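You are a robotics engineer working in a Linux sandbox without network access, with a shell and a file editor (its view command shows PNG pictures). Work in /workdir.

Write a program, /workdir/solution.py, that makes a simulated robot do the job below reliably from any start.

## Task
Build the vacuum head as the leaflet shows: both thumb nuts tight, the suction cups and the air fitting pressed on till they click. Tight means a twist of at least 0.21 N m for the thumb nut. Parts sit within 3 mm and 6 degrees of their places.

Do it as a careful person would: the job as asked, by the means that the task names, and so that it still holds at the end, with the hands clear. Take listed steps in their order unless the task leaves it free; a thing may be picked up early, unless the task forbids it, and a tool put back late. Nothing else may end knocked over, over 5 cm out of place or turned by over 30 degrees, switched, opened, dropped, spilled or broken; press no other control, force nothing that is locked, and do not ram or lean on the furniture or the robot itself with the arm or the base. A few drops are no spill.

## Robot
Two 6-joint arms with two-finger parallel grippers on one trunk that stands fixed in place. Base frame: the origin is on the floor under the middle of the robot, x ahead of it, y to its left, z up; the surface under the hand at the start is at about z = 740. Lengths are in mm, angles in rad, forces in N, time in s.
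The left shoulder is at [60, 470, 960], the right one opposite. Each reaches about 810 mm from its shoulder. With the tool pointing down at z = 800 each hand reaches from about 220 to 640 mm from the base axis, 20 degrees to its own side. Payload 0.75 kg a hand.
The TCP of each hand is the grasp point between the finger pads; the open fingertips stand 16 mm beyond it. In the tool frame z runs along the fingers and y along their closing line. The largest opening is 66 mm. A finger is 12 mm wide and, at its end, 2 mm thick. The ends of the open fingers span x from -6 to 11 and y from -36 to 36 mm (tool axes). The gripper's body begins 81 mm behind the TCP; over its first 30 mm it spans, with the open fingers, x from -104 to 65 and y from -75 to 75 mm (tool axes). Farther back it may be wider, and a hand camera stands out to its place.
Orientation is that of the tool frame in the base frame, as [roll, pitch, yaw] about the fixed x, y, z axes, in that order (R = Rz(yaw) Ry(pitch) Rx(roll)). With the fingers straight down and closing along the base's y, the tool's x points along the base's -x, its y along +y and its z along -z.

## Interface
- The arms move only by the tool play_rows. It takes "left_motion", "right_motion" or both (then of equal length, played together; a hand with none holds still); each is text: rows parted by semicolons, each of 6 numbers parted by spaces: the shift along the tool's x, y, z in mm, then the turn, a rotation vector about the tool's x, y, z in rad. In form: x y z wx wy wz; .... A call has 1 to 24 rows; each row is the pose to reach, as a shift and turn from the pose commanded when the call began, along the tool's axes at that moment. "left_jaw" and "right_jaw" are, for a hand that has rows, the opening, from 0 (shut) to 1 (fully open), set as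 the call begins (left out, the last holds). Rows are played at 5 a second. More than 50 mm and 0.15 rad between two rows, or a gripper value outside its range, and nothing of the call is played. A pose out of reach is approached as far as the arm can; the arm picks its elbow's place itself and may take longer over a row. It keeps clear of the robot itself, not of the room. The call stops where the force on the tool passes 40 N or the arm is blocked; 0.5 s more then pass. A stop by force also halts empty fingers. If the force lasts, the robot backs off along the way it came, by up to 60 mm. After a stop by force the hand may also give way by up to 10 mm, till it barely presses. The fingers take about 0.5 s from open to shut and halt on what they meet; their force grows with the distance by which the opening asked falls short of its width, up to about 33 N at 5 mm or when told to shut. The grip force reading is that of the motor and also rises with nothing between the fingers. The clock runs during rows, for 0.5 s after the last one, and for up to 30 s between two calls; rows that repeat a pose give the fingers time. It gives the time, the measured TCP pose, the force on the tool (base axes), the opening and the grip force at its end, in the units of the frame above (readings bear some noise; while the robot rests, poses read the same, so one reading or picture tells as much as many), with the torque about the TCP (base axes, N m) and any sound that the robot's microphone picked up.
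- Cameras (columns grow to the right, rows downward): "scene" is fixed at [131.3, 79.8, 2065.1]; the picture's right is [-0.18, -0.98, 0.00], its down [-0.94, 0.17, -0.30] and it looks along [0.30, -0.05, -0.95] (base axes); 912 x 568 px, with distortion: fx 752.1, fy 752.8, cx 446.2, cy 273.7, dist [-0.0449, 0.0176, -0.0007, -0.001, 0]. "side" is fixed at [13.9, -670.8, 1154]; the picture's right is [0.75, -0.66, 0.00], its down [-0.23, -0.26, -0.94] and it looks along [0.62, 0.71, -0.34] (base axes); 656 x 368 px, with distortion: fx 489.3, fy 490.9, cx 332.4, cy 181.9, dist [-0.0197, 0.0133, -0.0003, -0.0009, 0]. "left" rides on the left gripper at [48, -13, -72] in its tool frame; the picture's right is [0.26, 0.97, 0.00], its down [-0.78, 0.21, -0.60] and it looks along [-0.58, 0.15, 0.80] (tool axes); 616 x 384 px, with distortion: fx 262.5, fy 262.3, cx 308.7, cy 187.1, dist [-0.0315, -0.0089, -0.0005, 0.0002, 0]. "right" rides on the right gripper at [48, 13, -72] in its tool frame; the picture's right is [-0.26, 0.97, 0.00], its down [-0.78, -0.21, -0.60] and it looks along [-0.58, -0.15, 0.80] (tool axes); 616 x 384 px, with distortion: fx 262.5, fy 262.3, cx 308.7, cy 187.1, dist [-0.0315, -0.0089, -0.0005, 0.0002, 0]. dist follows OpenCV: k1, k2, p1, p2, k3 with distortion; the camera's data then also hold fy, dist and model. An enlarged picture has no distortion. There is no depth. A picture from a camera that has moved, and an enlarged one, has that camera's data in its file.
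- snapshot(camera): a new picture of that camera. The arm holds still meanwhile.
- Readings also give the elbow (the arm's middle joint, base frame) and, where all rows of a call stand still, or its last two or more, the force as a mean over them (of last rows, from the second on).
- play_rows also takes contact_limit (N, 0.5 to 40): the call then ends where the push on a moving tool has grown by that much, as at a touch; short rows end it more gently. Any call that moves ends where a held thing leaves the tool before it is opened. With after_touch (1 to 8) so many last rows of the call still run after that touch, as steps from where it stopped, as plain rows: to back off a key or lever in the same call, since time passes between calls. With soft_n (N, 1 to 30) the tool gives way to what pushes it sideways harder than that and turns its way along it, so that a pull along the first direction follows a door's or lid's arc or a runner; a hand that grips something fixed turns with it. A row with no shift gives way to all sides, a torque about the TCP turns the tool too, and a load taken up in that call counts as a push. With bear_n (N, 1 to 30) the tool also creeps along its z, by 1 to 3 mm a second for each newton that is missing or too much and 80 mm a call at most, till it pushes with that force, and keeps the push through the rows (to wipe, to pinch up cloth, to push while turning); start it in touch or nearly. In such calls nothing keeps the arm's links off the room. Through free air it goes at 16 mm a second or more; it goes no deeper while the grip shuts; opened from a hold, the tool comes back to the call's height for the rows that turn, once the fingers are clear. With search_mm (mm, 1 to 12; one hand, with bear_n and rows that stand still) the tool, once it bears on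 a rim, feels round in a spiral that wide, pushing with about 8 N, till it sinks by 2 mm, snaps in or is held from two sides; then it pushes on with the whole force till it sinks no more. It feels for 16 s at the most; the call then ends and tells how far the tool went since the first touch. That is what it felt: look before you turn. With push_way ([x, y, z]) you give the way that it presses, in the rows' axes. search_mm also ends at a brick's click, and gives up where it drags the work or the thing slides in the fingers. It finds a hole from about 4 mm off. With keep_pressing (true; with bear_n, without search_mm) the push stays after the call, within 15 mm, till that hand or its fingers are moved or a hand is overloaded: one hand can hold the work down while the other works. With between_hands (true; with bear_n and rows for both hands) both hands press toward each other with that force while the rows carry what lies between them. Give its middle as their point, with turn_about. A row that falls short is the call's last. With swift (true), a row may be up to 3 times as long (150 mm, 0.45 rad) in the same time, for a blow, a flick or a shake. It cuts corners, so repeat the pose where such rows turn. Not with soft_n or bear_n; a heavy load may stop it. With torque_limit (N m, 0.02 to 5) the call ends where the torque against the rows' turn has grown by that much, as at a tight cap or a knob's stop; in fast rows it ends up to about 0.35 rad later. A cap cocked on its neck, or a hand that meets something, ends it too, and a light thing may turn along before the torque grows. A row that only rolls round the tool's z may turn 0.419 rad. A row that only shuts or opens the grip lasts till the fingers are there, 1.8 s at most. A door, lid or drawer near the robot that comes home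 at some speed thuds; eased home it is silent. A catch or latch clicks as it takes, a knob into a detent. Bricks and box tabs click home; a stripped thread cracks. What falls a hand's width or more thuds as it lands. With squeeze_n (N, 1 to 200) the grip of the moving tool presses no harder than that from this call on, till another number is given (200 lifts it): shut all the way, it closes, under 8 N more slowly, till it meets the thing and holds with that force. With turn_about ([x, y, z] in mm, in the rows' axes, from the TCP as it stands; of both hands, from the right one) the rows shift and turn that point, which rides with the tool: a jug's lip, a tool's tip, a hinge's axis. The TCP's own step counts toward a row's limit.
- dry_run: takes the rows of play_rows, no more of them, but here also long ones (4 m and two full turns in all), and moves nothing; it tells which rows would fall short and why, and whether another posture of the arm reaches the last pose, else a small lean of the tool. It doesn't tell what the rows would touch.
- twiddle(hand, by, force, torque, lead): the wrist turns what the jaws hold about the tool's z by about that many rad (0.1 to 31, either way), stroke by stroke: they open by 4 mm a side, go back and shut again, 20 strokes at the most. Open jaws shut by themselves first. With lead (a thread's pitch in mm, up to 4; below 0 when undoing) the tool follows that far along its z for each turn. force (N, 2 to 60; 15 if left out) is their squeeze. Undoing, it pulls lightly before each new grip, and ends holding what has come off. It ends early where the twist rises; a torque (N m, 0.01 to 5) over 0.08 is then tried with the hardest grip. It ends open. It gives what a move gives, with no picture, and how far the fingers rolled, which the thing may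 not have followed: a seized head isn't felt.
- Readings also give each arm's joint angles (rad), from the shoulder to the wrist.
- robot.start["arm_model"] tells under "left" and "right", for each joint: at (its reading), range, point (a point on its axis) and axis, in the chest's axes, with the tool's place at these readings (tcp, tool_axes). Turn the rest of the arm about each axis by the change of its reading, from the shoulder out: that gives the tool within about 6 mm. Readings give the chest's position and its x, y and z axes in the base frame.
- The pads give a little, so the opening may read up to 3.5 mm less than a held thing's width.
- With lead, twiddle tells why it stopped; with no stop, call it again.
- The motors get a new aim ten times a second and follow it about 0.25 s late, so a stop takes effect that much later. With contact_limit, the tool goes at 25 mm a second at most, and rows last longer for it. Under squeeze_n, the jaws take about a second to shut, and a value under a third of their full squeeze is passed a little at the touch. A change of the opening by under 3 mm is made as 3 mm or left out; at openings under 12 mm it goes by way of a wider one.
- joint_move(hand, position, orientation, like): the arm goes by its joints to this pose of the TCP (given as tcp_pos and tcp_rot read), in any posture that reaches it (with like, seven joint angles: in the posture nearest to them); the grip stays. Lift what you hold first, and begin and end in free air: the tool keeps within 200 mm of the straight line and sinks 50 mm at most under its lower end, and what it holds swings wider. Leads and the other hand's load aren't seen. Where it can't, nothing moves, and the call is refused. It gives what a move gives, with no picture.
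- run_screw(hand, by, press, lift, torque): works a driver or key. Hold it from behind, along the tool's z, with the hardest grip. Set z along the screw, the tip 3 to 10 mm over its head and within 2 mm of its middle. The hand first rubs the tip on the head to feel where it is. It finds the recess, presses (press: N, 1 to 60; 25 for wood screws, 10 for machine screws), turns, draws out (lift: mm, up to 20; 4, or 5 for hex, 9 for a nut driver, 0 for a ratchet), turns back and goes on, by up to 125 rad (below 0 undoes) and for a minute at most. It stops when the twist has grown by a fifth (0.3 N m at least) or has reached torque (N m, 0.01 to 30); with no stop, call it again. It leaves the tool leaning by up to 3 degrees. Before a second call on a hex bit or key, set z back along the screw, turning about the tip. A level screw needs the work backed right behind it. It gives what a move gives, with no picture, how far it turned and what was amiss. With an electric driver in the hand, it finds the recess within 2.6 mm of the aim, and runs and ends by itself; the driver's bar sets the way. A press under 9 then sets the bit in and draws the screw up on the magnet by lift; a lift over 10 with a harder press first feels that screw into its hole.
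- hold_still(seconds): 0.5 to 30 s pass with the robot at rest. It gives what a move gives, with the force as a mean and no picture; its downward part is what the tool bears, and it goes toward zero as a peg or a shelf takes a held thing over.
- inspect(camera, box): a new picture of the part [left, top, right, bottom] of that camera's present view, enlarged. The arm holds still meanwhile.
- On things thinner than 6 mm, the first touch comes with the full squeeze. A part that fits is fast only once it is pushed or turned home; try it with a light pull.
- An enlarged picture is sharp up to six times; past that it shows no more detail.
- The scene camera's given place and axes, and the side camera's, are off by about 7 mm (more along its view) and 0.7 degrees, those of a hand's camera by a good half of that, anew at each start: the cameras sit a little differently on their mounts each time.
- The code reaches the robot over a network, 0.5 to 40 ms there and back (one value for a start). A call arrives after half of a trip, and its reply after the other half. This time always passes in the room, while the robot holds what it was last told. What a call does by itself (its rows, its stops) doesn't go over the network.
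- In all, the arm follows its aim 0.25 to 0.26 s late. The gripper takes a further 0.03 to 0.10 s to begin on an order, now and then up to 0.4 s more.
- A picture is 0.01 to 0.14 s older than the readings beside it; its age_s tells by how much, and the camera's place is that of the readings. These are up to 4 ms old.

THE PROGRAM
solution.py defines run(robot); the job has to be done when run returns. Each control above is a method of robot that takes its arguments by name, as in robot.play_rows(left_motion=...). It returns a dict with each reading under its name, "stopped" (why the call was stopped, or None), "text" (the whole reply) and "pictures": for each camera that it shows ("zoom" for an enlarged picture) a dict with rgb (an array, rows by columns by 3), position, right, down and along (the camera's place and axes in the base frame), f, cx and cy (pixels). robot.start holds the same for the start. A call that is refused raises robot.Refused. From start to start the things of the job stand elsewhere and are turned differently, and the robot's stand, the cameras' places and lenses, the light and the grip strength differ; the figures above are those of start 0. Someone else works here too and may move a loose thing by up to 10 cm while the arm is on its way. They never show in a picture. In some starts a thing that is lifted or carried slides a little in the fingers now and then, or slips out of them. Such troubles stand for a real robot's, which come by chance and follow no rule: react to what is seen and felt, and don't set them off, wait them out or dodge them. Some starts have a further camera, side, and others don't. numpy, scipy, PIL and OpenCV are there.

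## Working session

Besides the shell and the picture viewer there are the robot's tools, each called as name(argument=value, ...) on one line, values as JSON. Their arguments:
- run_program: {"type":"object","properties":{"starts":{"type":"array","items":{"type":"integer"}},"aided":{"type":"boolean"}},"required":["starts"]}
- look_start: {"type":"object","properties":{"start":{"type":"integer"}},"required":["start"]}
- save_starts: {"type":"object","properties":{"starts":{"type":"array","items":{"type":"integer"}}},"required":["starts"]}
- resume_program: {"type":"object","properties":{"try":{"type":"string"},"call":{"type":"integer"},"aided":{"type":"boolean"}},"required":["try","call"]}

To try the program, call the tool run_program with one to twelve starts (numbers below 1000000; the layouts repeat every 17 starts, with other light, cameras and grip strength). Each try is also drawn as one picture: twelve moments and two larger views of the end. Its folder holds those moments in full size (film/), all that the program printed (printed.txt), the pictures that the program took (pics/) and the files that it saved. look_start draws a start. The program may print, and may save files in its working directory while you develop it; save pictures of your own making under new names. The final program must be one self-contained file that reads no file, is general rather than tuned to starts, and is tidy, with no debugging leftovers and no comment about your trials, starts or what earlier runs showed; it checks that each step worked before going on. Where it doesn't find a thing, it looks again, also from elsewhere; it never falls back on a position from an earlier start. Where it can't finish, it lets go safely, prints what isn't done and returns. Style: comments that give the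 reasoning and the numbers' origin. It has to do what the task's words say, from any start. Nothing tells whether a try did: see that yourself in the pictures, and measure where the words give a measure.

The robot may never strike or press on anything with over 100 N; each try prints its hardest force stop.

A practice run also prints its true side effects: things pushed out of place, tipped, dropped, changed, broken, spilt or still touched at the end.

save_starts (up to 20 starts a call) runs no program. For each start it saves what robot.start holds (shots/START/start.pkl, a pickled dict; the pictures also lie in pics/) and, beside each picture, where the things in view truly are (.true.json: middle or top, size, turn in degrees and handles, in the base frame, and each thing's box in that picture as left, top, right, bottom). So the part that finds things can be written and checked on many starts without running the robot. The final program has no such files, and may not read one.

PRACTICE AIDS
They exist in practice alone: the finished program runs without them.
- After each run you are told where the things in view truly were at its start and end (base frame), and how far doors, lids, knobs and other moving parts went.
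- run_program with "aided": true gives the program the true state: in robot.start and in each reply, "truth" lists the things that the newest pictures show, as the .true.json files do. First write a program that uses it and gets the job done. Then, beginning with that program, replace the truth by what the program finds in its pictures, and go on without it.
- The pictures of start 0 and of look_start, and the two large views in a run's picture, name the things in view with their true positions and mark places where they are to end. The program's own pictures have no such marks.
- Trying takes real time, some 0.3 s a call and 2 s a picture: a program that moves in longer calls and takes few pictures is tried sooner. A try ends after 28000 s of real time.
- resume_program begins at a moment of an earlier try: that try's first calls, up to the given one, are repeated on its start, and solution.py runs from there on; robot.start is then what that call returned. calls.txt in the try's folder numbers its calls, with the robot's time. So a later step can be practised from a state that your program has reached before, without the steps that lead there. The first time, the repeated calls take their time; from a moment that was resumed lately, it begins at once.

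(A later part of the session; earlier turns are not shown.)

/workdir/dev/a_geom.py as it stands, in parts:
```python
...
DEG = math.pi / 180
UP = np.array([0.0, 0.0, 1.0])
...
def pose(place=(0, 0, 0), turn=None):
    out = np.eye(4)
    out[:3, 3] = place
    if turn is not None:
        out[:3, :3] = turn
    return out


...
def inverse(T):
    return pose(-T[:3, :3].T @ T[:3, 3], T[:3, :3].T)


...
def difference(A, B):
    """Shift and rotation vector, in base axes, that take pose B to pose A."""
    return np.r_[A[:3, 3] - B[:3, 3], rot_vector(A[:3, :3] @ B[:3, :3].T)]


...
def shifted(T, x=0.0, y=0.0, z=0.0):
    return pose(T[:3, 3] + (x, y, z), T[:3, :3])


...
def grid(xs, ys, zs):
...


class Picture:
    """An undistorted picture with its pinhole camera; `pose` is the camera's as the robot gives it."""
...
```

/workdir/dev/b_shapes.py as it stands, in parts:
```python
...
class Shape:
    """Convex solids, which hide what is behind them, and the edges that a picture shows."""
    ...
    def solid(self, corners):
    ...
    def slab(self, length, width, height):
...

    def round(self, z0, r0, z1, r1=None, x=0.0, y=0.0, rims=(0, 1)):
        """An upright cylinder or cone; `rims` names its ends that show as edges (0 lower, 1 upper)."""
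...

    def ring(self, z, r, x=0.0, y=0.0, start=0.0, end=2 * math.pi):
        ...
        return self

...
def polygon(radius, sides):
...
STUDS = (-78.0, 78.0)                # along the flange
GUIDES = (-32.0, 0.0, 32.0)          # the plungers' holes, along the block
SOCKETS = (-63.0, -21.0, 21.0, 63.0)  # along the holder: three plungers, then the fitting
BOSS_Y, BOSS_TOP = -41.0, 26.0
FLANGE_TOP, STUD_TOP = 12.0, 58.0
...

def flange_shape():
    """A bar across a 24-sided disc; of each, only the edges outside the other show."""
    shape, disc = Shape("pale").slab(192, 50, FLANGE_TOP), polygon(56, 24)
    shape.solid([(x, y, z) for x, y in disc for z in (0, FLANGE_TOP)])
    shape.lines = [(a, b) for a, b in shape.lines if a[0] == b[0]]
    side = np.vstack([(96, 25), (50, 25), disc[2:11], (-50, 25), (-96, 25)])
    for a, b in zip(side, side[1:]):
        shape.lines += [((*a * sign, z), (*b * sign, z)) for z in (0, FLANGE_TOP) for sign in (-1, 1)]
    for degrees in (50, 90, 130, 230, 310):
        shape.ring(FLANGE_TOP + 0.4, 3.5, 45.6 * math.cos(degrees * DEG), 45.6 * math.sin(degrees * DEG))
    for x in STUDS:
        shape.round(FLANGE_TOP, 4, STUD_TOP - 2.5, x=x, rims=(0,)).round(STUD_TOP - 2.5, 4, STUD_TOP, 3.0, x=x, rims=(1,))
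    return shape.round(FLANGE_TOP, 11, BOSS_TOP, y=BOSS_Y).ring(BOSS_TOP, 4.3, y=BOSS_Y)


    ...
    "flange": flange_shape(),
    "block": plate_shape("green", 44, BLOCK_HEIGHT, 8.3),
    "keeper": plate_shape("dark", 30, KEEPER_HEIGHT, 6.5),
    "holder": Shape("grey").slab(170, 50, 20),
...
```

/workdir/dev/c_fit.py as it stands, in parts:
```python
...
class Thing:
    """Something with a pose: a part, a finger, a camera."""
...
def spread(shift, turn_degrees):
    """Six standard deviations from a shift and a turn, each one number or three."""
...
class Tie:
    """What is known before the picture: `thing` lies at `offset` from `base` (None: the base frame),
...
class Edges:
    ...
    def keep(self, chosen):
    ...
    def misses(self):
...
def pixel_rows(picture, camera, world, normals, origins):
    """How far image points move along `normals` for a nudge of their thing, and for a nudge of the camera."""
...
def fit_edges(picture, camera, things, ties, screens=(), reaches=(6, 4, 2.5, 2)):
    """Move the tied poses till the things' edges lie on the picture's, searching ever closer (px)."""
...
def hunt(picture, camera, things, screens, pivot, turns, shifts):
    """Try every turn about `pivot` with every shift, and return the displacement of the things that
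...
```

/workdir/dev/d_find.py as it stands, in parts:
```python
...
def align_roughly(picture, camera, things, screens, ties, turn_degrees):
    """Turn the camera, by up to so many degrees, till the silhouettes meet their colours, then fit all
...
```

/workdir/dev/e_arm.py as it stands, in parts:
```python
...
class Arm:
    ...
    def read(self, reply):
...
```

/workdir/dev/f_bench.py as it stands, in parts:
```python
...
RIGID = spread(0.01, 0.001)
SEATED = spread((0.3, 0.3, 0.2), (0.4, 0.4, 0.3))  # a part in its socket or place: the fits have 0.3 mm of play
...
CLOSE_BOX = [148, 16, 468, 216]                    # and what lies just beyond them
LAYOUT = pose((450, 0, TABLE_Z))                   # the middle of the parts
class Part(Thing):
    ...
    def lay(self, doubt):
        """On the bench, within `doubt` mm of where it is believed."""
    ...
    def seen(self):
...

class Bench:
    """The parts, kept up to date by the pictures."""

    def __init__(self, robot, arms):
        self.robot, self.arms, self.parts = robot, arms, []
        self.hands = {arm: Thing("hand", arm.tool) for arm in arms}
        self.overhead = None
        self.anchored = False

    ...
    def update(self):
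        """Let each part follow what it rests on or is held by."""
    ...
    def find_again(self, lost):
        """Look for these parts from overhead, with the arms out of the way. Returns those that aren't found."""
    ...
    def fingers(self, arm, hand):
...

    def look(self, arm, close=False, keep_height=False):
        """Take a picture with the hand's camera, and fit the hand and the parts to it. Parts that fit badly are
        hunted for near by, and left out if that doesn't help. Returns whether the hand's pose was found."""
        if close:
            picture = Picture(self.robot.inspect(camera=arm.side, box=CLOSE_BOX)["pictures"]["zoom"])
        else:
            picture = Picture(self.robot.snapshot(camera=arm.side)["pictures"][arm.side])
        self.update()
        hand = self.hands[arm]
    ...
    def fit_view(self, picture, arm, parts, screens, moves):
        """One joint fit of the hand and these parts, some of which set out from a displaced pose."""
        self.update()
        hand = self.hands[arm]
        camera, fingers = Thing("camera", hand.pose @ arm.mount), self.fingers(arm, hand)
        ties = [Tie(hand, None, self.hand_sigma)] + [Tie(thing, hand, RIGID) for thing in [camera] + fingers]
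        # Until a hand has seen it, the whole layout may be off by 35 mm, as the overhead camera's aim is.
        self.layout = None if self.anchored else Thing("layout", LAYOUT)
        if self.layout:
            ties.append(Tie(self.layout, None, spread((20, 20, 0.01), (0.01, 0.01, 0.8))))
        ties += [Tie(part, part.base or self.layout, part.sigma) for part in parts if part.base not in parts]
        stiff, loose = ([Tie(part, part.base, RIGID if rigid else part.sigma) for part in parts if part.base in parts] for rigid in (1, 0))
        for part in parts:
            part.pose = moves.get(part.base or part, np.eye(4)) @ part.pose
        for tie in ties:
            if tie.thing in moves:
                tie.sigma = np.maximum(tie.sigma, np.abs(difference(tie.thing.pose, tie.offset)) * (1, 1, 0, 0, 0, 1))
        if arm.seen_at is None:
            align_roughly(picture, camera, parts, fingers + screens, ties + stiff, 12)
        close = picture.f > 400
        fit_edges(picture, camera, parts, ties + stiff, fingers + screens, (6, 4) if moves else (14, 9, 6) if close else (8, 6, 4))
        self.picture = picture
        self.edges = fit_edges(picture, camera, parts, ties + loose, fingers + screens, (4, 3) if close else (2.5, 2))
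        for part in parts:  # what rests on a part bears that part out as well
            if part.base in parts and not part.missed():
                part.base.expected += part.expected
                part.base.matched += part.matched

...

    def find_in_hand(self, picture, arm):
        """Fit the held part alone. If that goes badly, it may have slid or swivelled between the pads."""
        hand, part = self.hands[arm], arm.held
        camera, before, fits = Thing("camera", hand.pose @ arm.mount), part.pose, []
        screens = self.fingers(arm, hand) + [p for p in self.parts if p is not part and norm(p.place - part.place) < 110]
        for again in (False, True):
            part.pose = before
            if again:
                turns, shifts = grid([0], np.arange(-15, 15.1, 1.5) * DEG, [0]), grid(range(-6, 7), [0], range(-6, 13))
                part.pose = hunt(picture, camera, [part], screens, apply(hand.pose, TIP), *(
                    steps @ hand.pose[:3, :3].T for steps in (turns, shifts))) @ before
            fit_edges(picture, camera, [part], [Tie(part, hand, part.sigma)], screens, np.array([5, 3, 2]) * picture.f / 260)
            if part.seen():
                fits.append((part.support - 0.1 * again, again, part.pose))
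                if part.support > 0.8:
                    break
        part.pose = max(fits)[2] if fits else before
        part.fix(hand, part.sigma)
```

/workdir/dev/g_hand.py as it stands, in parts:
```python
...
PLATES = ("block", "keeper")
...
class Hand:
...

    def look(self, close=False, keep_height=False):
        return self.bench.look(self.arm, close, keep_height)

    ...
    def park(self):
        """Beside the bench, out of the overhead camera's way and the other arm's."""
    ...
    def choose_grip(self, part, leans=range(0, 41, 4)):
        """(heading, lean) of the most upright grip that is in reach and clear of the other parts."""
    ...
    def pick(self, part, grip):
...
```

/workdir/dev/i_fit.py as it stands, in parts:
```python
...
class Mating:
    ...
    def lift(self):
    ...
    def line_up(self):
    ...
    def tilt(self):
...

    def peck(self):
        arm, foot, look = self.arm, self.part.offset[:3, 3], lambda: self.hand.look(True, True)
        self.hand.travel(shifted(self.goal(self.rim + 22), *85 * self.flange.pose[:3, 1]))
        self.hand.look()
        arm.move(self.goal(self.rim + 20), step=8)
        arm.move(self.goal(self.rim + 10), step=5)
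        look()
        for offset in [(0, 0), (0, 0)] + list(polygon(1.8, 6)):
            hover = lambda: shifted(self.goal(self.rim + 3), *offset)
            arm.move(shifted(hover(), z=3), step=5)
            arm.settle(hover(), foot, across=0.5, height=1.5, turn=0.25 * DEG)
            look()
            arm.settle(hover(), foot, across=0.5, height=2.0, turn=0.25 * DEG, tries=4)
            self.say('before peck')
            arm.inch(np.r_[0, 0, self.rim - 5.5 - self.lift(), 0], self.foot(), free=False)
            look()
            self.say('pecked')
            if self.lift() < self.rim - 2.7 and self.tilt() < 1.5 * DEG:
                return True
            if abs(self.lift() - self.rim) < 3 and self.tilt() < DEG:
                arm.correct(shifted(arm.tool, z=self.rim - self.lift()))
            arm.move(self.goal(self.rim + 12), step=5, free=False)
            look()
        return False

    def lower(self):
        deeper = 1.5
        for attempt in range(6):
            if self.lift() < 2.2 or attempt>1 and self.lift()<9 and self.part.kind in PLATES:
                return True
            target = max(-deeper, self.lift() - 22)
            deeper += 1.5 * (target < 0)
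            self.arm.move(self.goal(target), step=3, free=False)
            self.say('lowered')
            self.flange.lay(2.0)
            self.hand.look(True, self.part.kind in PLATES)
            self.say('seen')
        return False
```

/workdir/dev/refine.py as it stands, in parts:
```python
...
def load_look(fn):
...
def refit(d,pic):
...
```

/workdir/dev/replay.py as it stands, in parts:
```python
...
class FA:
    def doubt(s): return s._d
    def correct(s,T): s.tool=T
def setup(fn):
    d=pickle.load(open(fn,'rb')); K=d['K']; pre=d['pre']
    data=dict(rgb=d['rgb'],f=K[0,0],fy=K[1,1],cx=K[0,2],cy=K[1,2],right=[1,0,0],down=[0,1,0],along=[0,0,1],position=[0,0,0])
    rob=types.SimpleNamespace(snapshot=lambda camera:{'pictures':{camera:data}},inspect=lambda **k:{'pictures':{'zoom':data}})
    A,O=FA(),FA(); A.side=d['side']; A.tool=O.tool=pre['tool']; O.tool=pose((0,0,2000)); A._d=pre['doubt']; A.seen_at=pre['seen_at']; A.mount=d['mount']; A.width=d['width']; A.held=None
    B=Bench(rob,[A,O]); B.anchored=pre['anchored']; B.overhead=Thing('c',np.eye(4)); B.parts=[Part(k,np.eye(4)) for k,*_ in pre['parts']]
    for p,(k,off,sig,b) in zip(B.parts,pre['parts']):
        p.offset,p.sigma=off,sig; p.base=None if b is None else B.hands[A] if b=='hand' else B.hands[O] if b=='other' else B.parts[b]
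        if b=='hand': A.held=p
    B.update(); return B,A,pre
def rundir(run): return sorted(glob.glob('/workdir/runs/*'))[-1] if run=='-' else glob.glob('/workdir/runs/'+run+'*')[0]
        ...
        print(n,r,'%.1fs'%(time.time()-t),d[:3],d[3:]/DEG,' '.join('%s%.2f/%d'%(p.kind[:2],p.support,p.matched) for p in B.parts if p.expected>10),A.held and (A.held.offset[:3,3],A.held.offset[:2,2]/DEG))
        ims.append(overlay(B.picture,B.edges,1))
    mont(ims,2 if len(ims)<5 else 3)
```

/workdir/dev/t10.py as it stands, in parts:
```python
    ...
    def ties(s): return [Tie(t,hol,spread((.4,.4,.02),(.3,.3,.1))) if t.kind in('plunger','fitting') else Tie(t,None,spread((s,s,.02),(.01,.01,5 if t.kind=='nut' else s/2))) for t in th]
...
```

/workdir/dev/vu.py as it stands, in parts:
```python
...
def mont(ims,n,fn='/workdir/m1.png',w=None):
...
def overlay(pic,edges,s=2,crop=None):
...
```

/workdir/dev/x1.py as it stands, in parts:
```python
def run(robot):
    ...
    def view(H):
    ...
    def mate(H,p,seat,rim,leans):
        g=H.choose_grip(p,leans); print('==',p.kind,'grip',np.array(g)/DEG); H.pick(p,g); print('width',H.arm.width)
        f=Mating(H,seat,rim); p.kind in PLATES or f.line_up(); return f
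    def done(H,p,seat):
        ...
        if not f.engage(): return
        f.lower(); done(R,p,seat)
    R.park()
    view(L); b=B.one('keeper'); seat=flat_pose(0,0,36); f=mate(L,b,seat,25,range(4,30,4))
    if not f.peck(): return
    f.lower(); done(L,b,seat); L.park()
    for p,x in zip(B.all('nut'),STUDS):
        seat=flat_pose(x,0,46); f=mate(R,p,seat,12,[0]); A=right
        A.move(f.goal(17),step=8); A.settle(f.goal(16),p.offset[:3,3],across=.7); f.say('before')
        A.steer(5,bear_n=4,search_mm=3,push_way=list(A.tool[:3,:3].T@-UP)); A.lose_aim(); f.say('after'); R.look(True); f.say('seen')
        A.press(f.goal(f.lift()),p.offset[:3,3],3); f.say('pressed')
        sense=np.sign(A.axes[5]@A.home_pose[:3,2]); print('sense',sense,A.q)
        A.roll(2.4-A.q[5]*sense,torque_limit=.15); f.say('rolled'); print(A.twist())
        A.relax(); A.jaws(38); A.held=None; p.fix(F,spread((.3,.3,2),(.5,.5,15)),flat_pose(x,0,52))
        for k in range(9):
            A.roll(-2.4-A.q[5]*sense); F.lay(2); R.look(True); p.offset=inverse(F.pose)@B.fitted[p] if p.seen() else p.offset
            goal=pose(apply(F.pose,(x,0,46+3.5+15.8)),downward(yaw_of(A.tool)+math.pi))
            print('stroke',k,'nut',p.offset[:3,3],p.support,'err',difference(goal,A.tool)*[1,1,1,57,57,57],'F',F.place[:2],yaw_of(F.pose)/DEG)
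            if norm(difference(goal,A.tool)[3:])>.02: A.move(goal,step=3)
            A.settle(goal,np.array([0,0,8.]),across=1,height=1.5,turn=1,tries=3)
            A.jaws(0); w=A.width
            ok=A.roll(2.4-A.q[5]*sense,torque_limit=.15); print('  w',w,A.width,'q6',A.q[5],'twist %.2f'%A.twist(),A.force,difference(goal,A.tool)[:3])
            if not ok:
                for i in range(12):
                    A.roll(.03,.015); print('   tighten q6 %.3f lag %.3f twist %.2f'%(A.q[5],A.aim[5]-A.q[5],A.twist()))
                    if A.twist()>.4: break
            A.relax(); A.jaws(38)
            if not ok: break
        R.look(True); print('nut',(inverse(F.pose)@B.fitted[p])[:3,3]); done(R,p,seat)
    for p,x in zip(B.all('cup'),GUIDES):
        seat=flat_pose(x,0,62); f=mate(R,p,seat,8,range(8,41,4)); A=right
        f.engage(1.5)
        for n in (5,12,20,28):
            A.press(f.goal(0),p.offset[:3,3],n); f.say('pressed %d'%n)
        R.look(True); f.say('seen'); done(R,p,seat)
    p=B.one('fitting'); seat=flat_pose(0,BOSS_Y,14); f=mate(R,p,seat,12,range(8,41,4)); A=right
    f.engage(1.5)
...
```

View /workdir/m1.png

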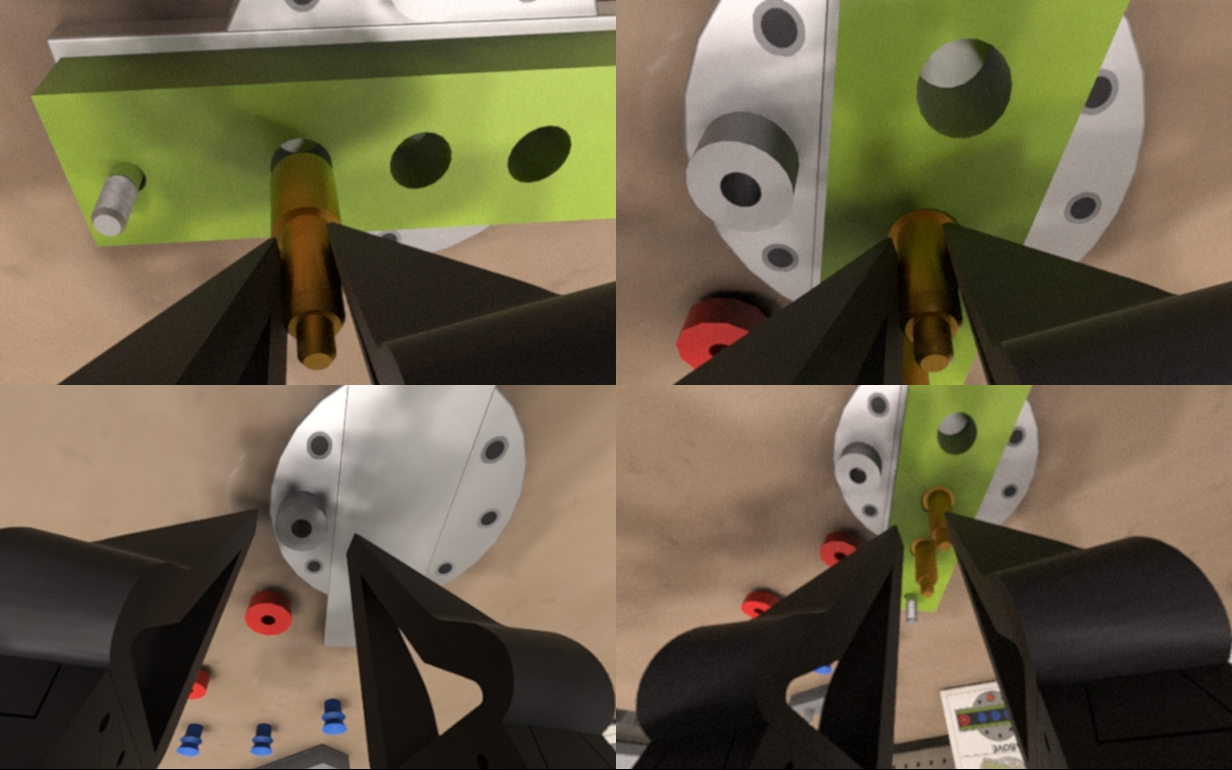

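```bash
cd /workdir && cat > dev/t18.py <<'E'
# joint fit of flange dimensions (and per-look poses) over saved looks
import sys; sys.path.insert(0,'/workdir/dev')
from refine import *
names='discR discZ discZ0 holeC holeR holeZ bossR bossZ bossY boreR bossFootZ barW barL barZ blW blZ blHole keW keHole'.split()
def dparam(t,c,p):
    """3D displacement of an edge point per unit of each parameter"""
    D=np.zeros((len(names),3)); S=t.shape; nl=len(S.lines); I=names.index
    rad=lambda x,y: np.r_[p[0]-x,p[1]-y,0]/math.hypot(p[0]-x,p[1]-y)
    if t.kind=='flange':
        if c<nl:
            if abs(p[1])>25.01: D[I('discR')]=rad(0,0); D[I('discZ' if p[2]>6 else 'discZ0')]=UP
            else:
                if abs(p[1])>24.99: D[I('barW'),1]=np.sign(p[1])
                if abs(p[0])>95.99: D[I('barL'),0]=np.sign(p[0])
                if p[2]>11.99: D[I('barZ')]=UP
        elif abs(p[0])<12 and p[1]<-29:
            r=math.hypot(p[0],p[1]-BOSS_Y); D[I('bossY'),1]=1; D[I('bossR' if r>8 else 'boreR')]=rad(0,BOSS_Y)
            if p[2]>BOSS_TOP-.01: D[I('bossZ')]=UP
            if p[2]<FLANGE_TOP+.01: D[I('bossFootZ')]=UP
        elif abs(p[0])<60:
            x,y=min(S.arcs[:5],key=lambda a:math.hypot(p[0]-a[0],p[1]-a[1]))[:2]
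            D[I('holeC')]=np.r_[x,y,0]/math.hypot(x,y); D[I('holeR')]=rad(x,y); D[I('holeZ')]=UP
    elif t.kind in('block','keeper'):
        k=t.kind[:2]
        if c<nl and abs(abs(p[1])-S.high[1])<.01: D[I(k+'W'),1]=np.sign(p[1])
        if c>=nl and abs(p[0])<50: D[I(k+'Hole')]=rad(min(GUIDES,key=lambda x:abs(x-p[0])),0)
        if k=='bl' and p[2]>23.99: D[I('blZ')]=UP
    return D
N=len(names); H=np.eye(N)/1.0**2; b=np.zeros(N); data=[]
for fn in sorted(sum([glob.glob(f'/workdir/runs/{r}*/L*.pkl') for r in sys.argv[1:]],[])):
    d,pic=load_look(fn); cam,th,e=refit(d,pic)
    if e is None: continue
    use=[i for i,t in enumerate(th) if t.kind in('flange','block','keeper') and t.support>.6 and t.matched>80]
    if not use: continue
    rows=[];ms=[];ws=[];m=e.misses(); nz=6+6*len(use); P=np.zeros(nz); P[:6]=spread(5,2)**-2.
    for k,i in enumerate(use):
        t=th[i]; mine=(e.owner==i)&(e.trust>.3)&(e.depth<260)
        P[6+6*k:12+6*k]=(spread(3,2) if t.base=='hand' else spread((3,3,.02),(.01,.01,2)) if not t.base else spread((.3,.3,.05),(.05,.05,.2)))**-2.
        if t.kind=='flange': P[6+6*k:12+6*k]=1e6
        own,cc=pixel_rows(pic,cam,e.world[mine],e.normals[mine],t.place); pull=own[:,:3]@t.pose[:3,:3]
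        for c,p,g,o,q,mm in zip(e.curve[mine]%1000,e.points[mine],pull,own,cc,m[mine]):
            r=np.zeros(N+nz); r[:N]=dparam(t,c,p)@g; r[N:N+6]=q; r[N+6+6*k:N+12+6*k]=o; rows.append(r); ms.append(mm)
    if rows: data.append((np.array(rows),np.array(ms),P))
x=np.zeros(N); Z=[np.zeros(len(P)) for _,_,P in data]
for it in range(12):
    H=np.eye(N); b=np.zeros(N); keep=[]
    for (A,m,P),z in zip(data,Z):
        r=m-A@np.r_[x,z]; w=1/(1+(r/1.0)**2)**2/4; M=A.T@(A*w[:,None]); v=A.T@(w*m); C=np.linalg.inv(M[N:,N:]+np.diag(P))
        H+=M[:N,:N]-M[:N,N:]@C@M[N:,:N]; b+=v[:N]-M[:N,N:]@C@v[N:]; keep.append((C,v[N:],M[N:,:N]))
    x=np.linalg.solve(H,b); Z=[C@(v-M@x) for C,v,M in keep]
print(len(data),'; '.join('%s %+.2f(%.2f)'%a for a in zip(names,x,np.sqrt(np.diag(np.linalg.inv(H))))))
E
python3 dev/t18.py 019 020 021; ls runs
```

```text
152 discR -0.36(0.02); discZ -0.53(0.06); discZ0 -1.07(0.12); holeC -0.55(0.02); holeR -0.06(0.01); holeZ -0.23(0.06); bossR +0.01(0.01); bossZ -0.10(0.06); bossY -0.02(0.02); boreR -0.11(0.01); bossFootZ +0.15(0.07); barW +0.51(0.03); barL -0.38(0.05); barZ -0.29(0.06); blW +0.01(0.01); blZ -0.08(0.05); blHole -0.07(0.00); keW +0.03(0.01); keHole +0.07(0.01)
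002_start0
003_start10
004_start10
005_start1
006_start1
008_start10
008_start13
008_start16
008_start2
008_start21
008_start28
008_start5
008_start7
009_start1
010_start2
011_start2
012_start0
013_start0
014_start2
015_start0
016_start3
017_start3
018_start3
019_start3
020_start3
021_start3
```

```bash
cd /workdir && python3 - <<'E'
s=open('dev/b_shapes.py').read()
a=s.index("def flange_shape"); b=s.index("    for x in STUDS:\n        shape.round(FLANGE_TOP")
s=s[:a]+'''def flange_shape():
    """A bar across a slightly lower 24-sided disc; of each, only the edges outside the other show."""
    shape, disc, disc_top = Shape("pale").slab(191, 51, FLANGE_TOP), polygon(55.5, 24), 11.5
    shape.solid([(x, y, z) for x, y in disc for z in (0, disc_top)])
    shape.lines = [(a, b) for a, b in shape.lines if a[0] == b[0]]
    side = np.vstack([(95.5, 25.5), (49.3, 25.5), disc[2:11], (-49.3, 25.5), (-95.5, 25.5)])
    for a, b in zip(side, side[1:]):
        top = FLANGE_TOP if a[1] == b[1] else disc_top
        shape.lines += [((*a * sign, z), (*b * sign, z)) for z in (0, top) for sign in (-1, 1)]
    for degrees in (50, 90, 130, 230, 310):
        shape.ring(FLANGE_TOP, 3.45, 45 * math.cos(degrees * DEG), 45 * math.sin(degrees * DEG))
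'''+s[b:]
s=s.replace(".ring(BOSS_TOP, 4.3, y=BOSS_Y)",".ring(BOSS_TOP, 4.2, y=BOSS_Y)").replace("BLOCK_HEIGHT, 8.3)","BLOCK_HEIGHT, 8.25)").replace("KEEPER_HEIGHT, 6.5)","KEEPER_HEIGHT, 6.55)")
open('dev/b_shapes.py','w').write(s)
E
sed -i 's/abs(p\[1\])>25.01/abs(p[1])>25.51/; s/abs(p\[1\])>24.99/abs(p[1])>25.49/; s/>95.99/>95.49/' dev/t18.py; python3 dev/t18.py 019 020 021;  python3 dev/t18.py 016 017 018 015 014;
```

```text
152 discR +0.04(0.02); discZ -0.12(0.05); discZ0 -1.22(0.11); holeC -0.03(0.02); holeR -0.00(0.01); holeZ +0.09(0.05); bossR -0.01(0.01); bossZ -0.22(0.05); bossY +0.01(0.02); boreR -0.01(0.01); bossFootZ +0.01(0.06); barW +0.06(0.02); barL -0.01(0.04); barZ -0.31(0.05); blW +0.01(0.01); blZ -0.02(0.04); blHole -0.02(0.00); keW +0.03(0.01); keHole +0.02(0.01)
113 discR +0.04(0.03); discZ -0.09(0.05); discZ0 -1.34(0.14); holeC -0.04(0.03); holeR -0.00(0.01); holeZ +0.09(0.06); bossR -0.01(0.01); bossZ -0.21(0.06); bossY +0.03(0.02); boreR -0.02(0.02); bossFootZ -0.05(0.07); barW +0.08(0.03); barL -0.03(0.05); barZ -0.31(0.05); blW +0.01(0.01); blZ -0.01(0.04); blHole -0.02(0.01); keW +0.01(0.02); keHole +0.04(0.01)
```

```bash
cd /workdir && python3 - <<'E'
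s=open('dev/b_shapes.py').read()
a=s.index("def flange_shape"); b=s.index("    for degrees in (50, 90")
s=s[:a]+'''def flange_shape():
    """A bar across a 24-sided disc whose upper rim is broken; of each, only the edges outside the other show."""
    shape = Shape("pale").slab(191, 51, FLANGE_TOP - 0.3)
    shape.lines = [(a, b) for a, b in shape.lines if a[0] == b[0]]
    discs = (polygon(56, 24), 0), (polygon(55.5, 24), FLANGE_TOP - 0.5)
    shape.solid([(x, y, z) for disc, z in discs for x, y in disc])
    for disc, z in discs:
        side = np.vstack([(95.5, 25.5), (49.5, 25.5), disc[2:11], (-49.5, 25.5), (-95.5, 25.5)])
        shape.lines += [((*a * sign, z), (*b * sign, z)) for a, b in zip(side, side[1:]) for sign in (-1, 1)]
'''+s[b:]
s=s.replace("BOSS_Y, BOSS_TOP = -41.0, 26.0","BOSS_Y, BOSS_TOP = -41.0, 25.8")
open('dev/b_shapes.py','w').write(s)
E
python3 dev/t18.py 019 020 021; python3 dev/t17.py 021 | head -30;  python3 dev/replay.py 020 19 20 21 22 021:13 021:55| cut -c1-110
```

```text
152 discR +0.05(0.02); discZ -0.21(0.05); discZ0 +0.06(0.10); holeC -0.02(0.02); holeR -0.00(0.01); holeZ -0.01(0.05); bossR -0.00(0.01); bossZ -0.12(0.05); bossY -0.00(0.02); boreR -0.01(0.01); bossFootZ -0.08(0.06); barW +0.07(0.02); barL -0.04(0.04); barZ +0.00(1.00); blW +0.01(0.01); blZ -0.04(0.04); blHole -0.02(0.00); keW +0.03(0.01); keHole +0.02(0.01)
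021 L001 l   h252 fl +1.6(0.4) ke +0.1(1.0)
021 L002 r   h251 fl +1.9(0.4) ho -0.7(1.7)
021 L006 l   h172 fl +1.8(0.1) ho -0.5(1.1)
021 L009 l   h181 fl +1.8(0.2) ho -0.5(1.4)
021 L010 l   h163 bl +0.1(0.2) ke -0.1(0.3)
021 L011 l   h118 bl +0.0(0.1) ke -0.0(0.2)
021 L020 l   h156 fl +1.3(0.1) bl* +1.1(0.2) ho -1.8(1.6)
021 L024 r   h179 fl -0.3(0.2) bl* +0.1(0.1) ke -2.1(2.3)
021 L025 r z h156 fl -0.4(0.2) bl* +0.2(0.1)
021 L026 r z h121 fl -0.2(0.1) bl* -0.0(0.1)
021 L027 r   h154 fl -0.1(0.2) bl* +0.1(0.1) ke -1.3(1.1)
021 L031 r   h178 fl +1.6(0.2) bl* +1.2(0.4)
021 L032 r z h156 fl +1.2(0.1) bl* +1.1(0.1)
021 L033 r z h124 fl +1.0(0.0) bl* +1.0(0.1)
021 L034 r   h152 fl +1.5(0.1) bl* +1.7(0.3)
021 L038 r   h177 fl +1.6(0.2) bl* +0.8(0.4)
021 L039 r z h157 fl +1.2(0.1) bl* +1.0(0.1)
021 L040 r z h123 fl +1.1(0.1) bl* +0.7(0.1)
021 L041 r   h151 fl +1.3(0.2) bl* +1.3(0.2)
021 L042 l   h180 fl +1.2(0.2) bl* +1.1(0.3) ho -0.2(1.3)
021 L055 l   h174 fl +0.4(0.2) bl* -0.1(0.3) ke* +0.5(0.3) ho -0.5(1.6)
19 True 0.2s [0.08 0.21 1.24] [0.1  0.11 0.12] fl0.91/98 bl0.99/633 ke0.92/34 ho0.87/149 nu0.73/27 pl0.84/38 p
20 True 0.2s [-0.07 -0.25 -1.15] [ 0.13  0.04 -0.02] fl0.91/253 bl1.00/595 nu0.94/15 (array([ 4.95, -0.01, 26.
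21 True 0.2s [-0.05 -0.11 -0.97] [ 0.28 -0.1   0.01] fl0.91/270 bl0.99/569 (array([ 4.95, -0.01, 26.45]), arra
22 True 0.2s [ 0.02 -0.03 -1.02] [ 0.24 -0.12  0.  ] fl0.91/274 bl1.00/578 (array([ 5.01,  0.01, 26.47]), arra
13 True 0.2s [-0.27 -0.66  0.99] [0.18 0.01 0.2 ] fl0.95/193 bl0.99/634 ke0.96/73 ho0.90/26 nu0.81/57 (array([
55 True 0.2s [ 0.02 -0.13  2.68] [-0.66 -0.18  0.04] fl0.94/1101 bl1.00/198 ke0.99/440 ho0.97/107 cu0.97/62 pl
```

```bash
cd /workdir && python3 dev/replay.py 021 45 46 47 49 | cut -c1-160
```

```text
45 True 0.1s [-0.14 -0.06 -1.92] [ 0.01  0.13 -0.  ] ke0.95/674 None
46 True 0.5s [-0.82 -1.11  1.36] [-0.3   0.22 -0.06] fl0.30/62 bl0.17/32 ke0.97/681 nu0.85/40 pl0.25/15 pl0.35/26 (array([ 3.62, -0.47, 18.34]), array([-4.2,  2
47 True 0.2s [-1.43 -0.56  1.61] [-0.09 -0.16 -0.03] fl0.93/527 bl1.00/81 ke0.96/646 (array([ 3.63, -0.38, 18.11]), array([-4.36,  2.25]))
49 True 0.3s [-0.06 -0.07  1.84] [-0.   -0.13  0.01] fl0.96/608 bl1.00/79 ke0.97/651 (array([ 3.62, -0.38, 18.11]), array([-4.38,  2.24]))
```

View /workdir/m1.png

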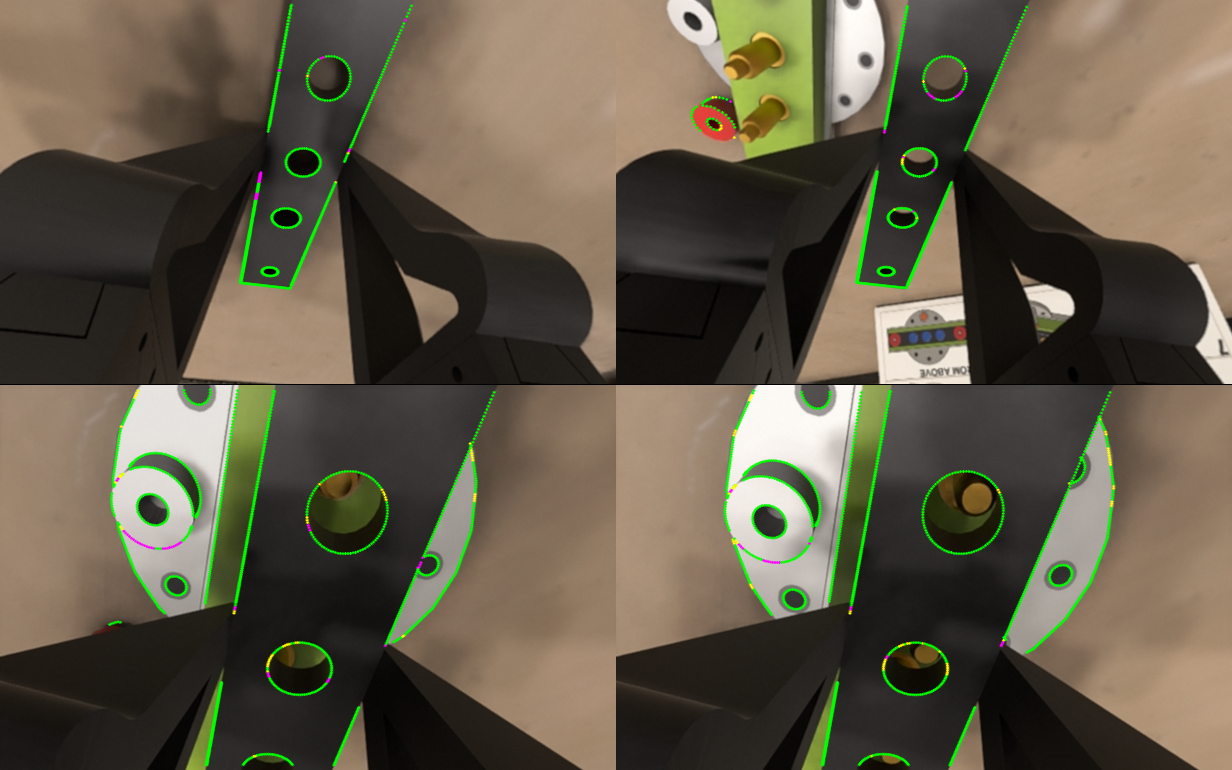

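```bash
cd /workdir && cat > dev/t19.py <<'E'
import sys; sys.path.insert(0,'/workdir/dev')
from replay import *
B,A,pre=setup(f'{rundir(sys.argv[1])}/L{int(sys.argv[2]):03d}.pkl'); print(pre['doubt'], [(k,s[:3]) for k,o,s,b in pre['parts'][:4]])
ims=[]; fv=Bench.fit_view; hb=Bench.hunt_on_bench
def f(s,*a):
    fv(s,*a); ims.append(overlay(s.picture,s.edges,1)); print('fit',difference(s.hands[A].pose,pre['tool'])*[1,1,1,57,57,57],' '.join('%s%.2f/%d'%(p.kind[:2],p.support,p.matched) for p in B.parts if p.expected>10))
def h(s,p,a,part):
    r=hb(s,p,a,part); print('hunt',part.kind,difference(r@part.pose,part.pose)*[1,1,1,57,57,57]); return r
Bench.fit_view=f; Bench.hunt_on_bench=h; B.look(A,pre['close']); mont(ims,2)
E
python3 dev/t19.py 021 46
```

```text
[2.9  2.9  2.9  0.01 0.01 0.01] [('flange', array([1.44, 1.44, 0.02])), ('block', array([0.3, 0.3, 0.2])), ('keeper', array([0.7, 0.5, 0.4])), ('holder', array([1.77, 1.77, 0.02]))]
fit [-1.92  0.02  1.75 -0.78 -0.31  0.02] fl0.86/456 bl0.93/178 ke0.97/681 nu0.34/17 pl0.77/48 pl0.76/56
hunt nut [ 1.5  4.5 -2.5  0.   0.   0. ]
fit [-0.65 -0.56  0.49 -0.34  0.26 -0.06] fl0.30/62 bl0.17/32 ke0.97/681 nu0.88/37 pl0.25/15 pl0.35/26
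fit [-0.82 -1.11  1.36 -0.3   0.22 -0.06] fl0.30/62 bl0.17/32 ke0.97/681 nu0.85/40 pl0.25/15 pl0.35/26
```

View /workdir/m1.png

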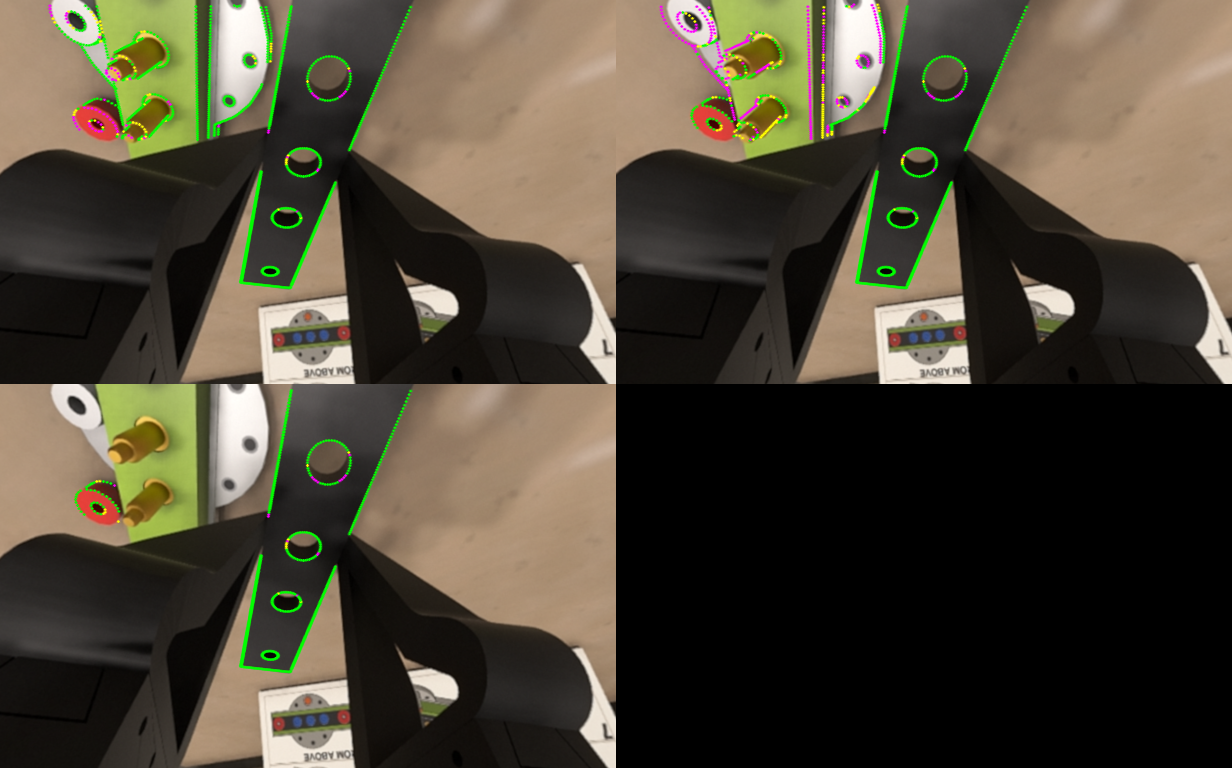

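```bash
cd /workdir && python3 - <<'E'
s=open('dev/f_bench.py').read()
a=s.index("    def look(self, arm"); b=s.index("    def find_in_hand(self")
s=s[:a]+'''    def look(self, arm, close=False):
        """Take a picture with the hand's camera, and fit the hand and the parts to it.
        Returns whether the hand's pose was found."""
        if close:
            picture = Picture(self.robot.inspect(camera=arm.side, box=CLOSE_BOX)["pictures"]["zoom"])
        else:
            picture = Picture(self.robot.snapshot(camera=arm.side)["pictures"][arm.side])
        self.update()
        hand = self.hands[arm]
        if arm.held:
            self.find_in_hand(picture, arm)
        self.view = view = View(self, arm, picture)
        view.fit_all(arm.seen_at is None)
        found = any(part.seen() and part.base is not hand for part in view.parts)
        if found:
            arm.correct(hand.pose)
            for part in view.parts:
                if part.base is None and part.seen():
                    part.lay(max(0.7, min(part.sigma[0], 2 * part.doubt[:2].max())))  # at least 0.7, as things get nudged
                elif part.base is None and view.layout:
                    part.pose = view.layout.pose @ inverse(LAYOUT) @ part.offset
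                    part.lay(part.sigma[0])
                elif part.base and part.seen() and part.sigma is not SEATED:
                    part.offset = inverse(part.base.pose) @ part.pose
            if view.layout:
                self.overhead.pose, self.anchored = view.layout.pose @ inverse(LAYOUT) @ self.overhead.pose, True
        self.update()
        return found

'''+s[b:]
a=s.index("class Bench:")
s=s[:a]+'''class View:
    """The joint fit of a hand and the parts to one picture of that hand's camera."""

    def __init__(self, bench, arm, picture):
        self.picture, self.hand = picture, bench.hands[arm]
        self.camera, self.screens = Thing("camera", self.hand.pose @ arm.mount), bench.fingers(arm, self.hand)
        self.parts = [part for part in bench.parts if part.base is self.hand or part.base not in bench.hands.values()]
        self.ties = [Tie(self.hand, None, arm.doubt())] + [Tie(thing, self.hand, RIGID) for thing in [self.camera] + self.screens]
        # Until a hand has seen it, the whole layout may be off by 35 mm, as the overhead camera's aim is.
        self.layout = None if bench.anchored else Thing("layout", LAYOUT)
        if self.layout:
            self.ties.append(Tie(self.layout, None, spread((20, 20, 0.01), (0.01, 0.01, 0.8))))
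        self.own = {part: Tie(part, part.base or self.layout, part.sigma) for part in self.parts}
        self.things = [tie.thing for tie in self.ties] + self.parts
        self.zoom = 1.6 if picture.f > 400 else 1.0

    def group(self, part):
        return [other for other in self.parts if part in (other, other.base)]

    def state(self):
        return [(thing, dict(vars(thing))) for thing in self.things]

    def score(self):
        return sum(part.matched for part in self.parts if part.base is not self.hand)

    def all_ties(self, parts, stiff):
        """While the search is wide, what rests on a part stays with it."""
        return self.ties + [Tie(part, part.base, RIGID, self.own[part].offset) if stiff and part.base in parts else self.own[part]
                            for part in parts]

    def fit(self, reaches, left_out=()):
        parts, screens = [part for part in self.parts if part not in left_out], self.screens + list(left_out)
        fit_edges(self.picture, self.camera, parts, self.all_ties(parts, True), screens, self.zoom * np.array(reaches))
        self.edges = fit_edges(self.picture, self.camera, parts, self.all_ties(parts, False), screens, self.zoom * np.array((2.5, 2)))

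    def fit_all(self, first):
        """Parts that fit badly are hunted for near by, and left out if that doesn't help."""
        prior = self.state()
        if first:
            align_roughly(self.picture, self.camera, self.parts, self.screens, self.all_ties(self.parts, True), 12)
        self.fit((8, 6, 4))
        groups = [self.group(part) for part in self.parts if part.base is None]
        for group in sorted(groups, key=lambda group: -sum(part.expected for part in group)):
            if not first and sum(part.expected for part in group) > 25 and share_matched(group) < 0.75:
                self.hunt_for(group, prior)
        missed = [part for group in groups for part in group if part.missed() or group_missed(group)]
        if missed and len(missed) < len(self.parts):
            self.fit((4,), missed)
        for group in groups:  # what rests on a part bears that part out as well
            base = next(part for part in group if part.base is None)
            base.expected, base.matched = (sum(getattr(part, name) for part in group if part is base or part not in missed)
                                           for name in ("expected", "matched"))

    def hunt_for(self, group, prior):
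        """Set out again from the group's old place, and from the hand's too unless something else bears the hand out."""
        before, score = self.state(), self.score()
        sure = any(part.support > 0.75 and part.matched > 60 and part.base is not self.hand and part not in group for part in self.parts)
        for thing, old in prior:
            if thing in group or not sure:
                thing.pose = old["pose"]
        base, steps = next(part for part in group if part.base is None), np.arange(-12, 12.1, 1.5)
        turns = grid([0], [0], np.arange(-10, 10.1, 1.25) * DEG if base.shape.radius > 20 else [0])
        held = [part for part in self.parts if part.base is self.hand]
        move = hunt(self.picture, self.camera, group, self.screens + held, base.place, turns, grid(steps, steps, (-2.5, 0, 2.5)))
        for part in group:
            part.pose = move @ part.pose
        tie = self.own[base]
        self.own[base] = Tie(base, tie.base, np.maximum(tie.sigma, np.abs(difference(base.pose, tie.offset)) * (1, 1, 0, 0, 0, 1)), tie.offset)
        self.fit((4, 3) if sure else (6, 4))
        if self.score() <= score:
            self.own[base] = tie
            for thing, old in before:
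                vars(thing).update(old)


def share_matched(parts):
    return sum(part.matched for part in parts) / max(1, sum(part.expected for part in parts))


def group_missed(parts):
    return share_matched(parts) <= 0.55 and sum(part.expected for part in parts) > 25


'''+s[a:]
open('dev/f_bench.py','w').write(s)
s=open('dev/g_hand.py').read()
s=s.replace("""    def look(self, close=False, keep_height=False):
        return self.bench.look(self.arm, close, keep_height)""","""    def look(self, close=False):
        return self.bench.look(self.arm, close)""")
open('dev/g_hand.py','w').write(s)
s=open('dev/i_fit.py').read()
a=s.index("    def peck(self):"); b=s.index("        for offset in [(0, 0), (0, 0)]")
s=s[:a]+'''    def peck(self):
        arm, foot, look = self.arm, self.part.offset[:3, 3], lambda: self.hand.look(True)
'''+s[b:]
s=s.replace('''            if abs(self.lift() - self.rim) < 3 and self.tilt() < DEG:
                arm.correct(shifted(arm.tool, z=self.rim - self.lift()))
''','').replace("self.hand.look(True, self.part.kind in PLATES)","self.hand.look(True)")
open('dev/i_fit.py','w').write(s)
s=open('dev/x1.py').read()
s=s.replace("p.kind in PLATES or f.line_up()","f.line_up()").replace("H.pick(p,g); print('width'","""
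        try: H.pick(p,g)
        except Trouble as e: print(e); H.park(); print(B.find_again([p])); H.pick(p,H.choose_grip(p,leans))
        print('width'""").replace("/DEG); \n","/DEG)\n")
s=s.replace("R.look(True); p.offset=inverse(F.pose)@B.fitted[p] if p.seen() else p.offset","R.look(True)").replace("(inverse(F.pose)@B.fitted[p])[:3,3]","p.offset[:3,3]")
open('dev/x1.py','w').write(s)
for f in('dbg','replay'):
    s=open(f'dev/{f}.py').read()
    s=s.replace("self.picture","self.view.picture").replace("self.edges","self.view.edges").replace("B.picture,B.edges","B.view.picture,B.view.edges").replace("p.offset,p.sigma=off,sig;","p.offset,p.sigma=off,SEATED if np.allclose(sig,SEATED) else sig;")
    open(f'dev/{f}.py','w').write(s)
E
cat > dev/t20.py <<'E'
# replay all looks of runs; list those that are poor
import sys; sys.path.insert(0,'/workdir/dev')
from replay import *
for run in sys.argv[1:]:
  n=0
  for fn in sorted(glob.glob(rundir(run)+'/L*.pkl')):
    B,A,pre=setup(fn); t=time.time(); r=B.look(A,pre['close']); n+=1
    if not r or any(p.expected>40 and p.support<.65 for p in B.parts): print(run,fn[-8:-4],r,'%.1fs'%(time.time()-t),' '.join('%s%.2f/%d'%(p.kind[:2],p.support,p.matched) for p in B.parts if p.expected>25))
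  print(n)
E
python3 dev/t20.py 021 019 | cut -c1-150; dev/mk.sh g_hand.py h_site.py i_fit.py dbg.py x1.py
```

```text
021 L001 True 0.2s fl0.95/346 bl0.47/76 ke0.74/184 nu0.80/43
021 L031 True 0.3s fl0.96/555 bl0.98/256 ke0.91/29 nu0.87/66 nu0.64/52 pl0.90/154
021 L056 True 0.3s nu0.21/23 cu0.97/99 cu1.00/81
56
019 L001 True 0.2s fl0.94/341 bl0.53/78 ke0.78/191 nu0.79/41
019 L042 True 0.5s fl0.93/478 bl0.99/203 ke0.97/37 nu0.64/28 pl0.89/154
019 L055 True 0.4s fl0.95/785 bl0.99/193 ke0.99/380 pl0.45/69 pl0.26/46
019 L056 True 0.4s fl0.91/870 bl0.38/77 ke0.96/415 pl0.91/139 pl0.85/137
019 L057 True 0.4s fl0.91/875 bl0.38/78 ke0.97/418 pl0.93/141 pl0.87/139
019 L058 True 0.8s fl0.95/791 bl0.99/194 ke0.98/375 pl0.39/60 pl0.31/55
019 L059 True 0.4s fl0.96/800 bl1.00/193 ke0.99/363 pl0.40/62 pl0.32/57
019 L069 True 0.6s fl0.80/358 nu0.29/32
019 L070 True 0.6s fl0.74/280 bl0.62/23 ke0.89/39 nu0.27/13 nu0.75/77 cu0.94/59
019 L071 True 0.2s fl0.75/320 nu0.14/13
019 L072 True 0.8s fl0.73/277 bl0.66/25 ke0.82/36 nu0.21/10 nu0.75/76 cu0.97/61
019 L073 True 0.3s fl0.76/318 nu0.23/22
019 L074 True 0.7s fl0.74/238 bl0.54/20 ke0.88/29 nu0.21/10 nu0.78/77 cu0.98/62
019 L075 True 0.4s fl0.92/563 bl0.97/213 ke0.90/83 nu0.20/27 nu0.68/52
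019 L078 True 0.3s fl0.94/345 bl0.96/67 ke0.99/144 nu0.63/114
019 L082 True 0.6s fl0.64/317 bl0.83/116 nu0.12/24
019 L083 True 0.6s fl0.86/334 bl0.91/73 nu0.18/19 cu0.97/114
019 L084 True 0.6s fl0.76/361 bl0.97/127 nu0.27/28
019 L085 True 0.3s fl0.90/676 bl0.98/163 ke0.90/103 nu0.27/13 cu1.00/112 pl0.84/47
019 L086 True 0.6s fl0.72/330 bl0.98/119 nu0.26/25
019 L087 True 0.3s fl0.90/673 bl0.99/160 ke0.89/102 nu0.38/20 cu1.00/112 pl0.88/49
019 L088 True 0.6s fl0.73/328 bl1.00/117 nu0.30/29
019 L089 True 0.3s fl0.91/662 bl0.99/154 ke0.87/97 nu0.29/15 cu1.00/113 pl0.82/46
019 L090 True 0.2s fl0.90/555 bl0.93/178 ke0.90/55 nu0.17/21 cu0.99/79
92
```

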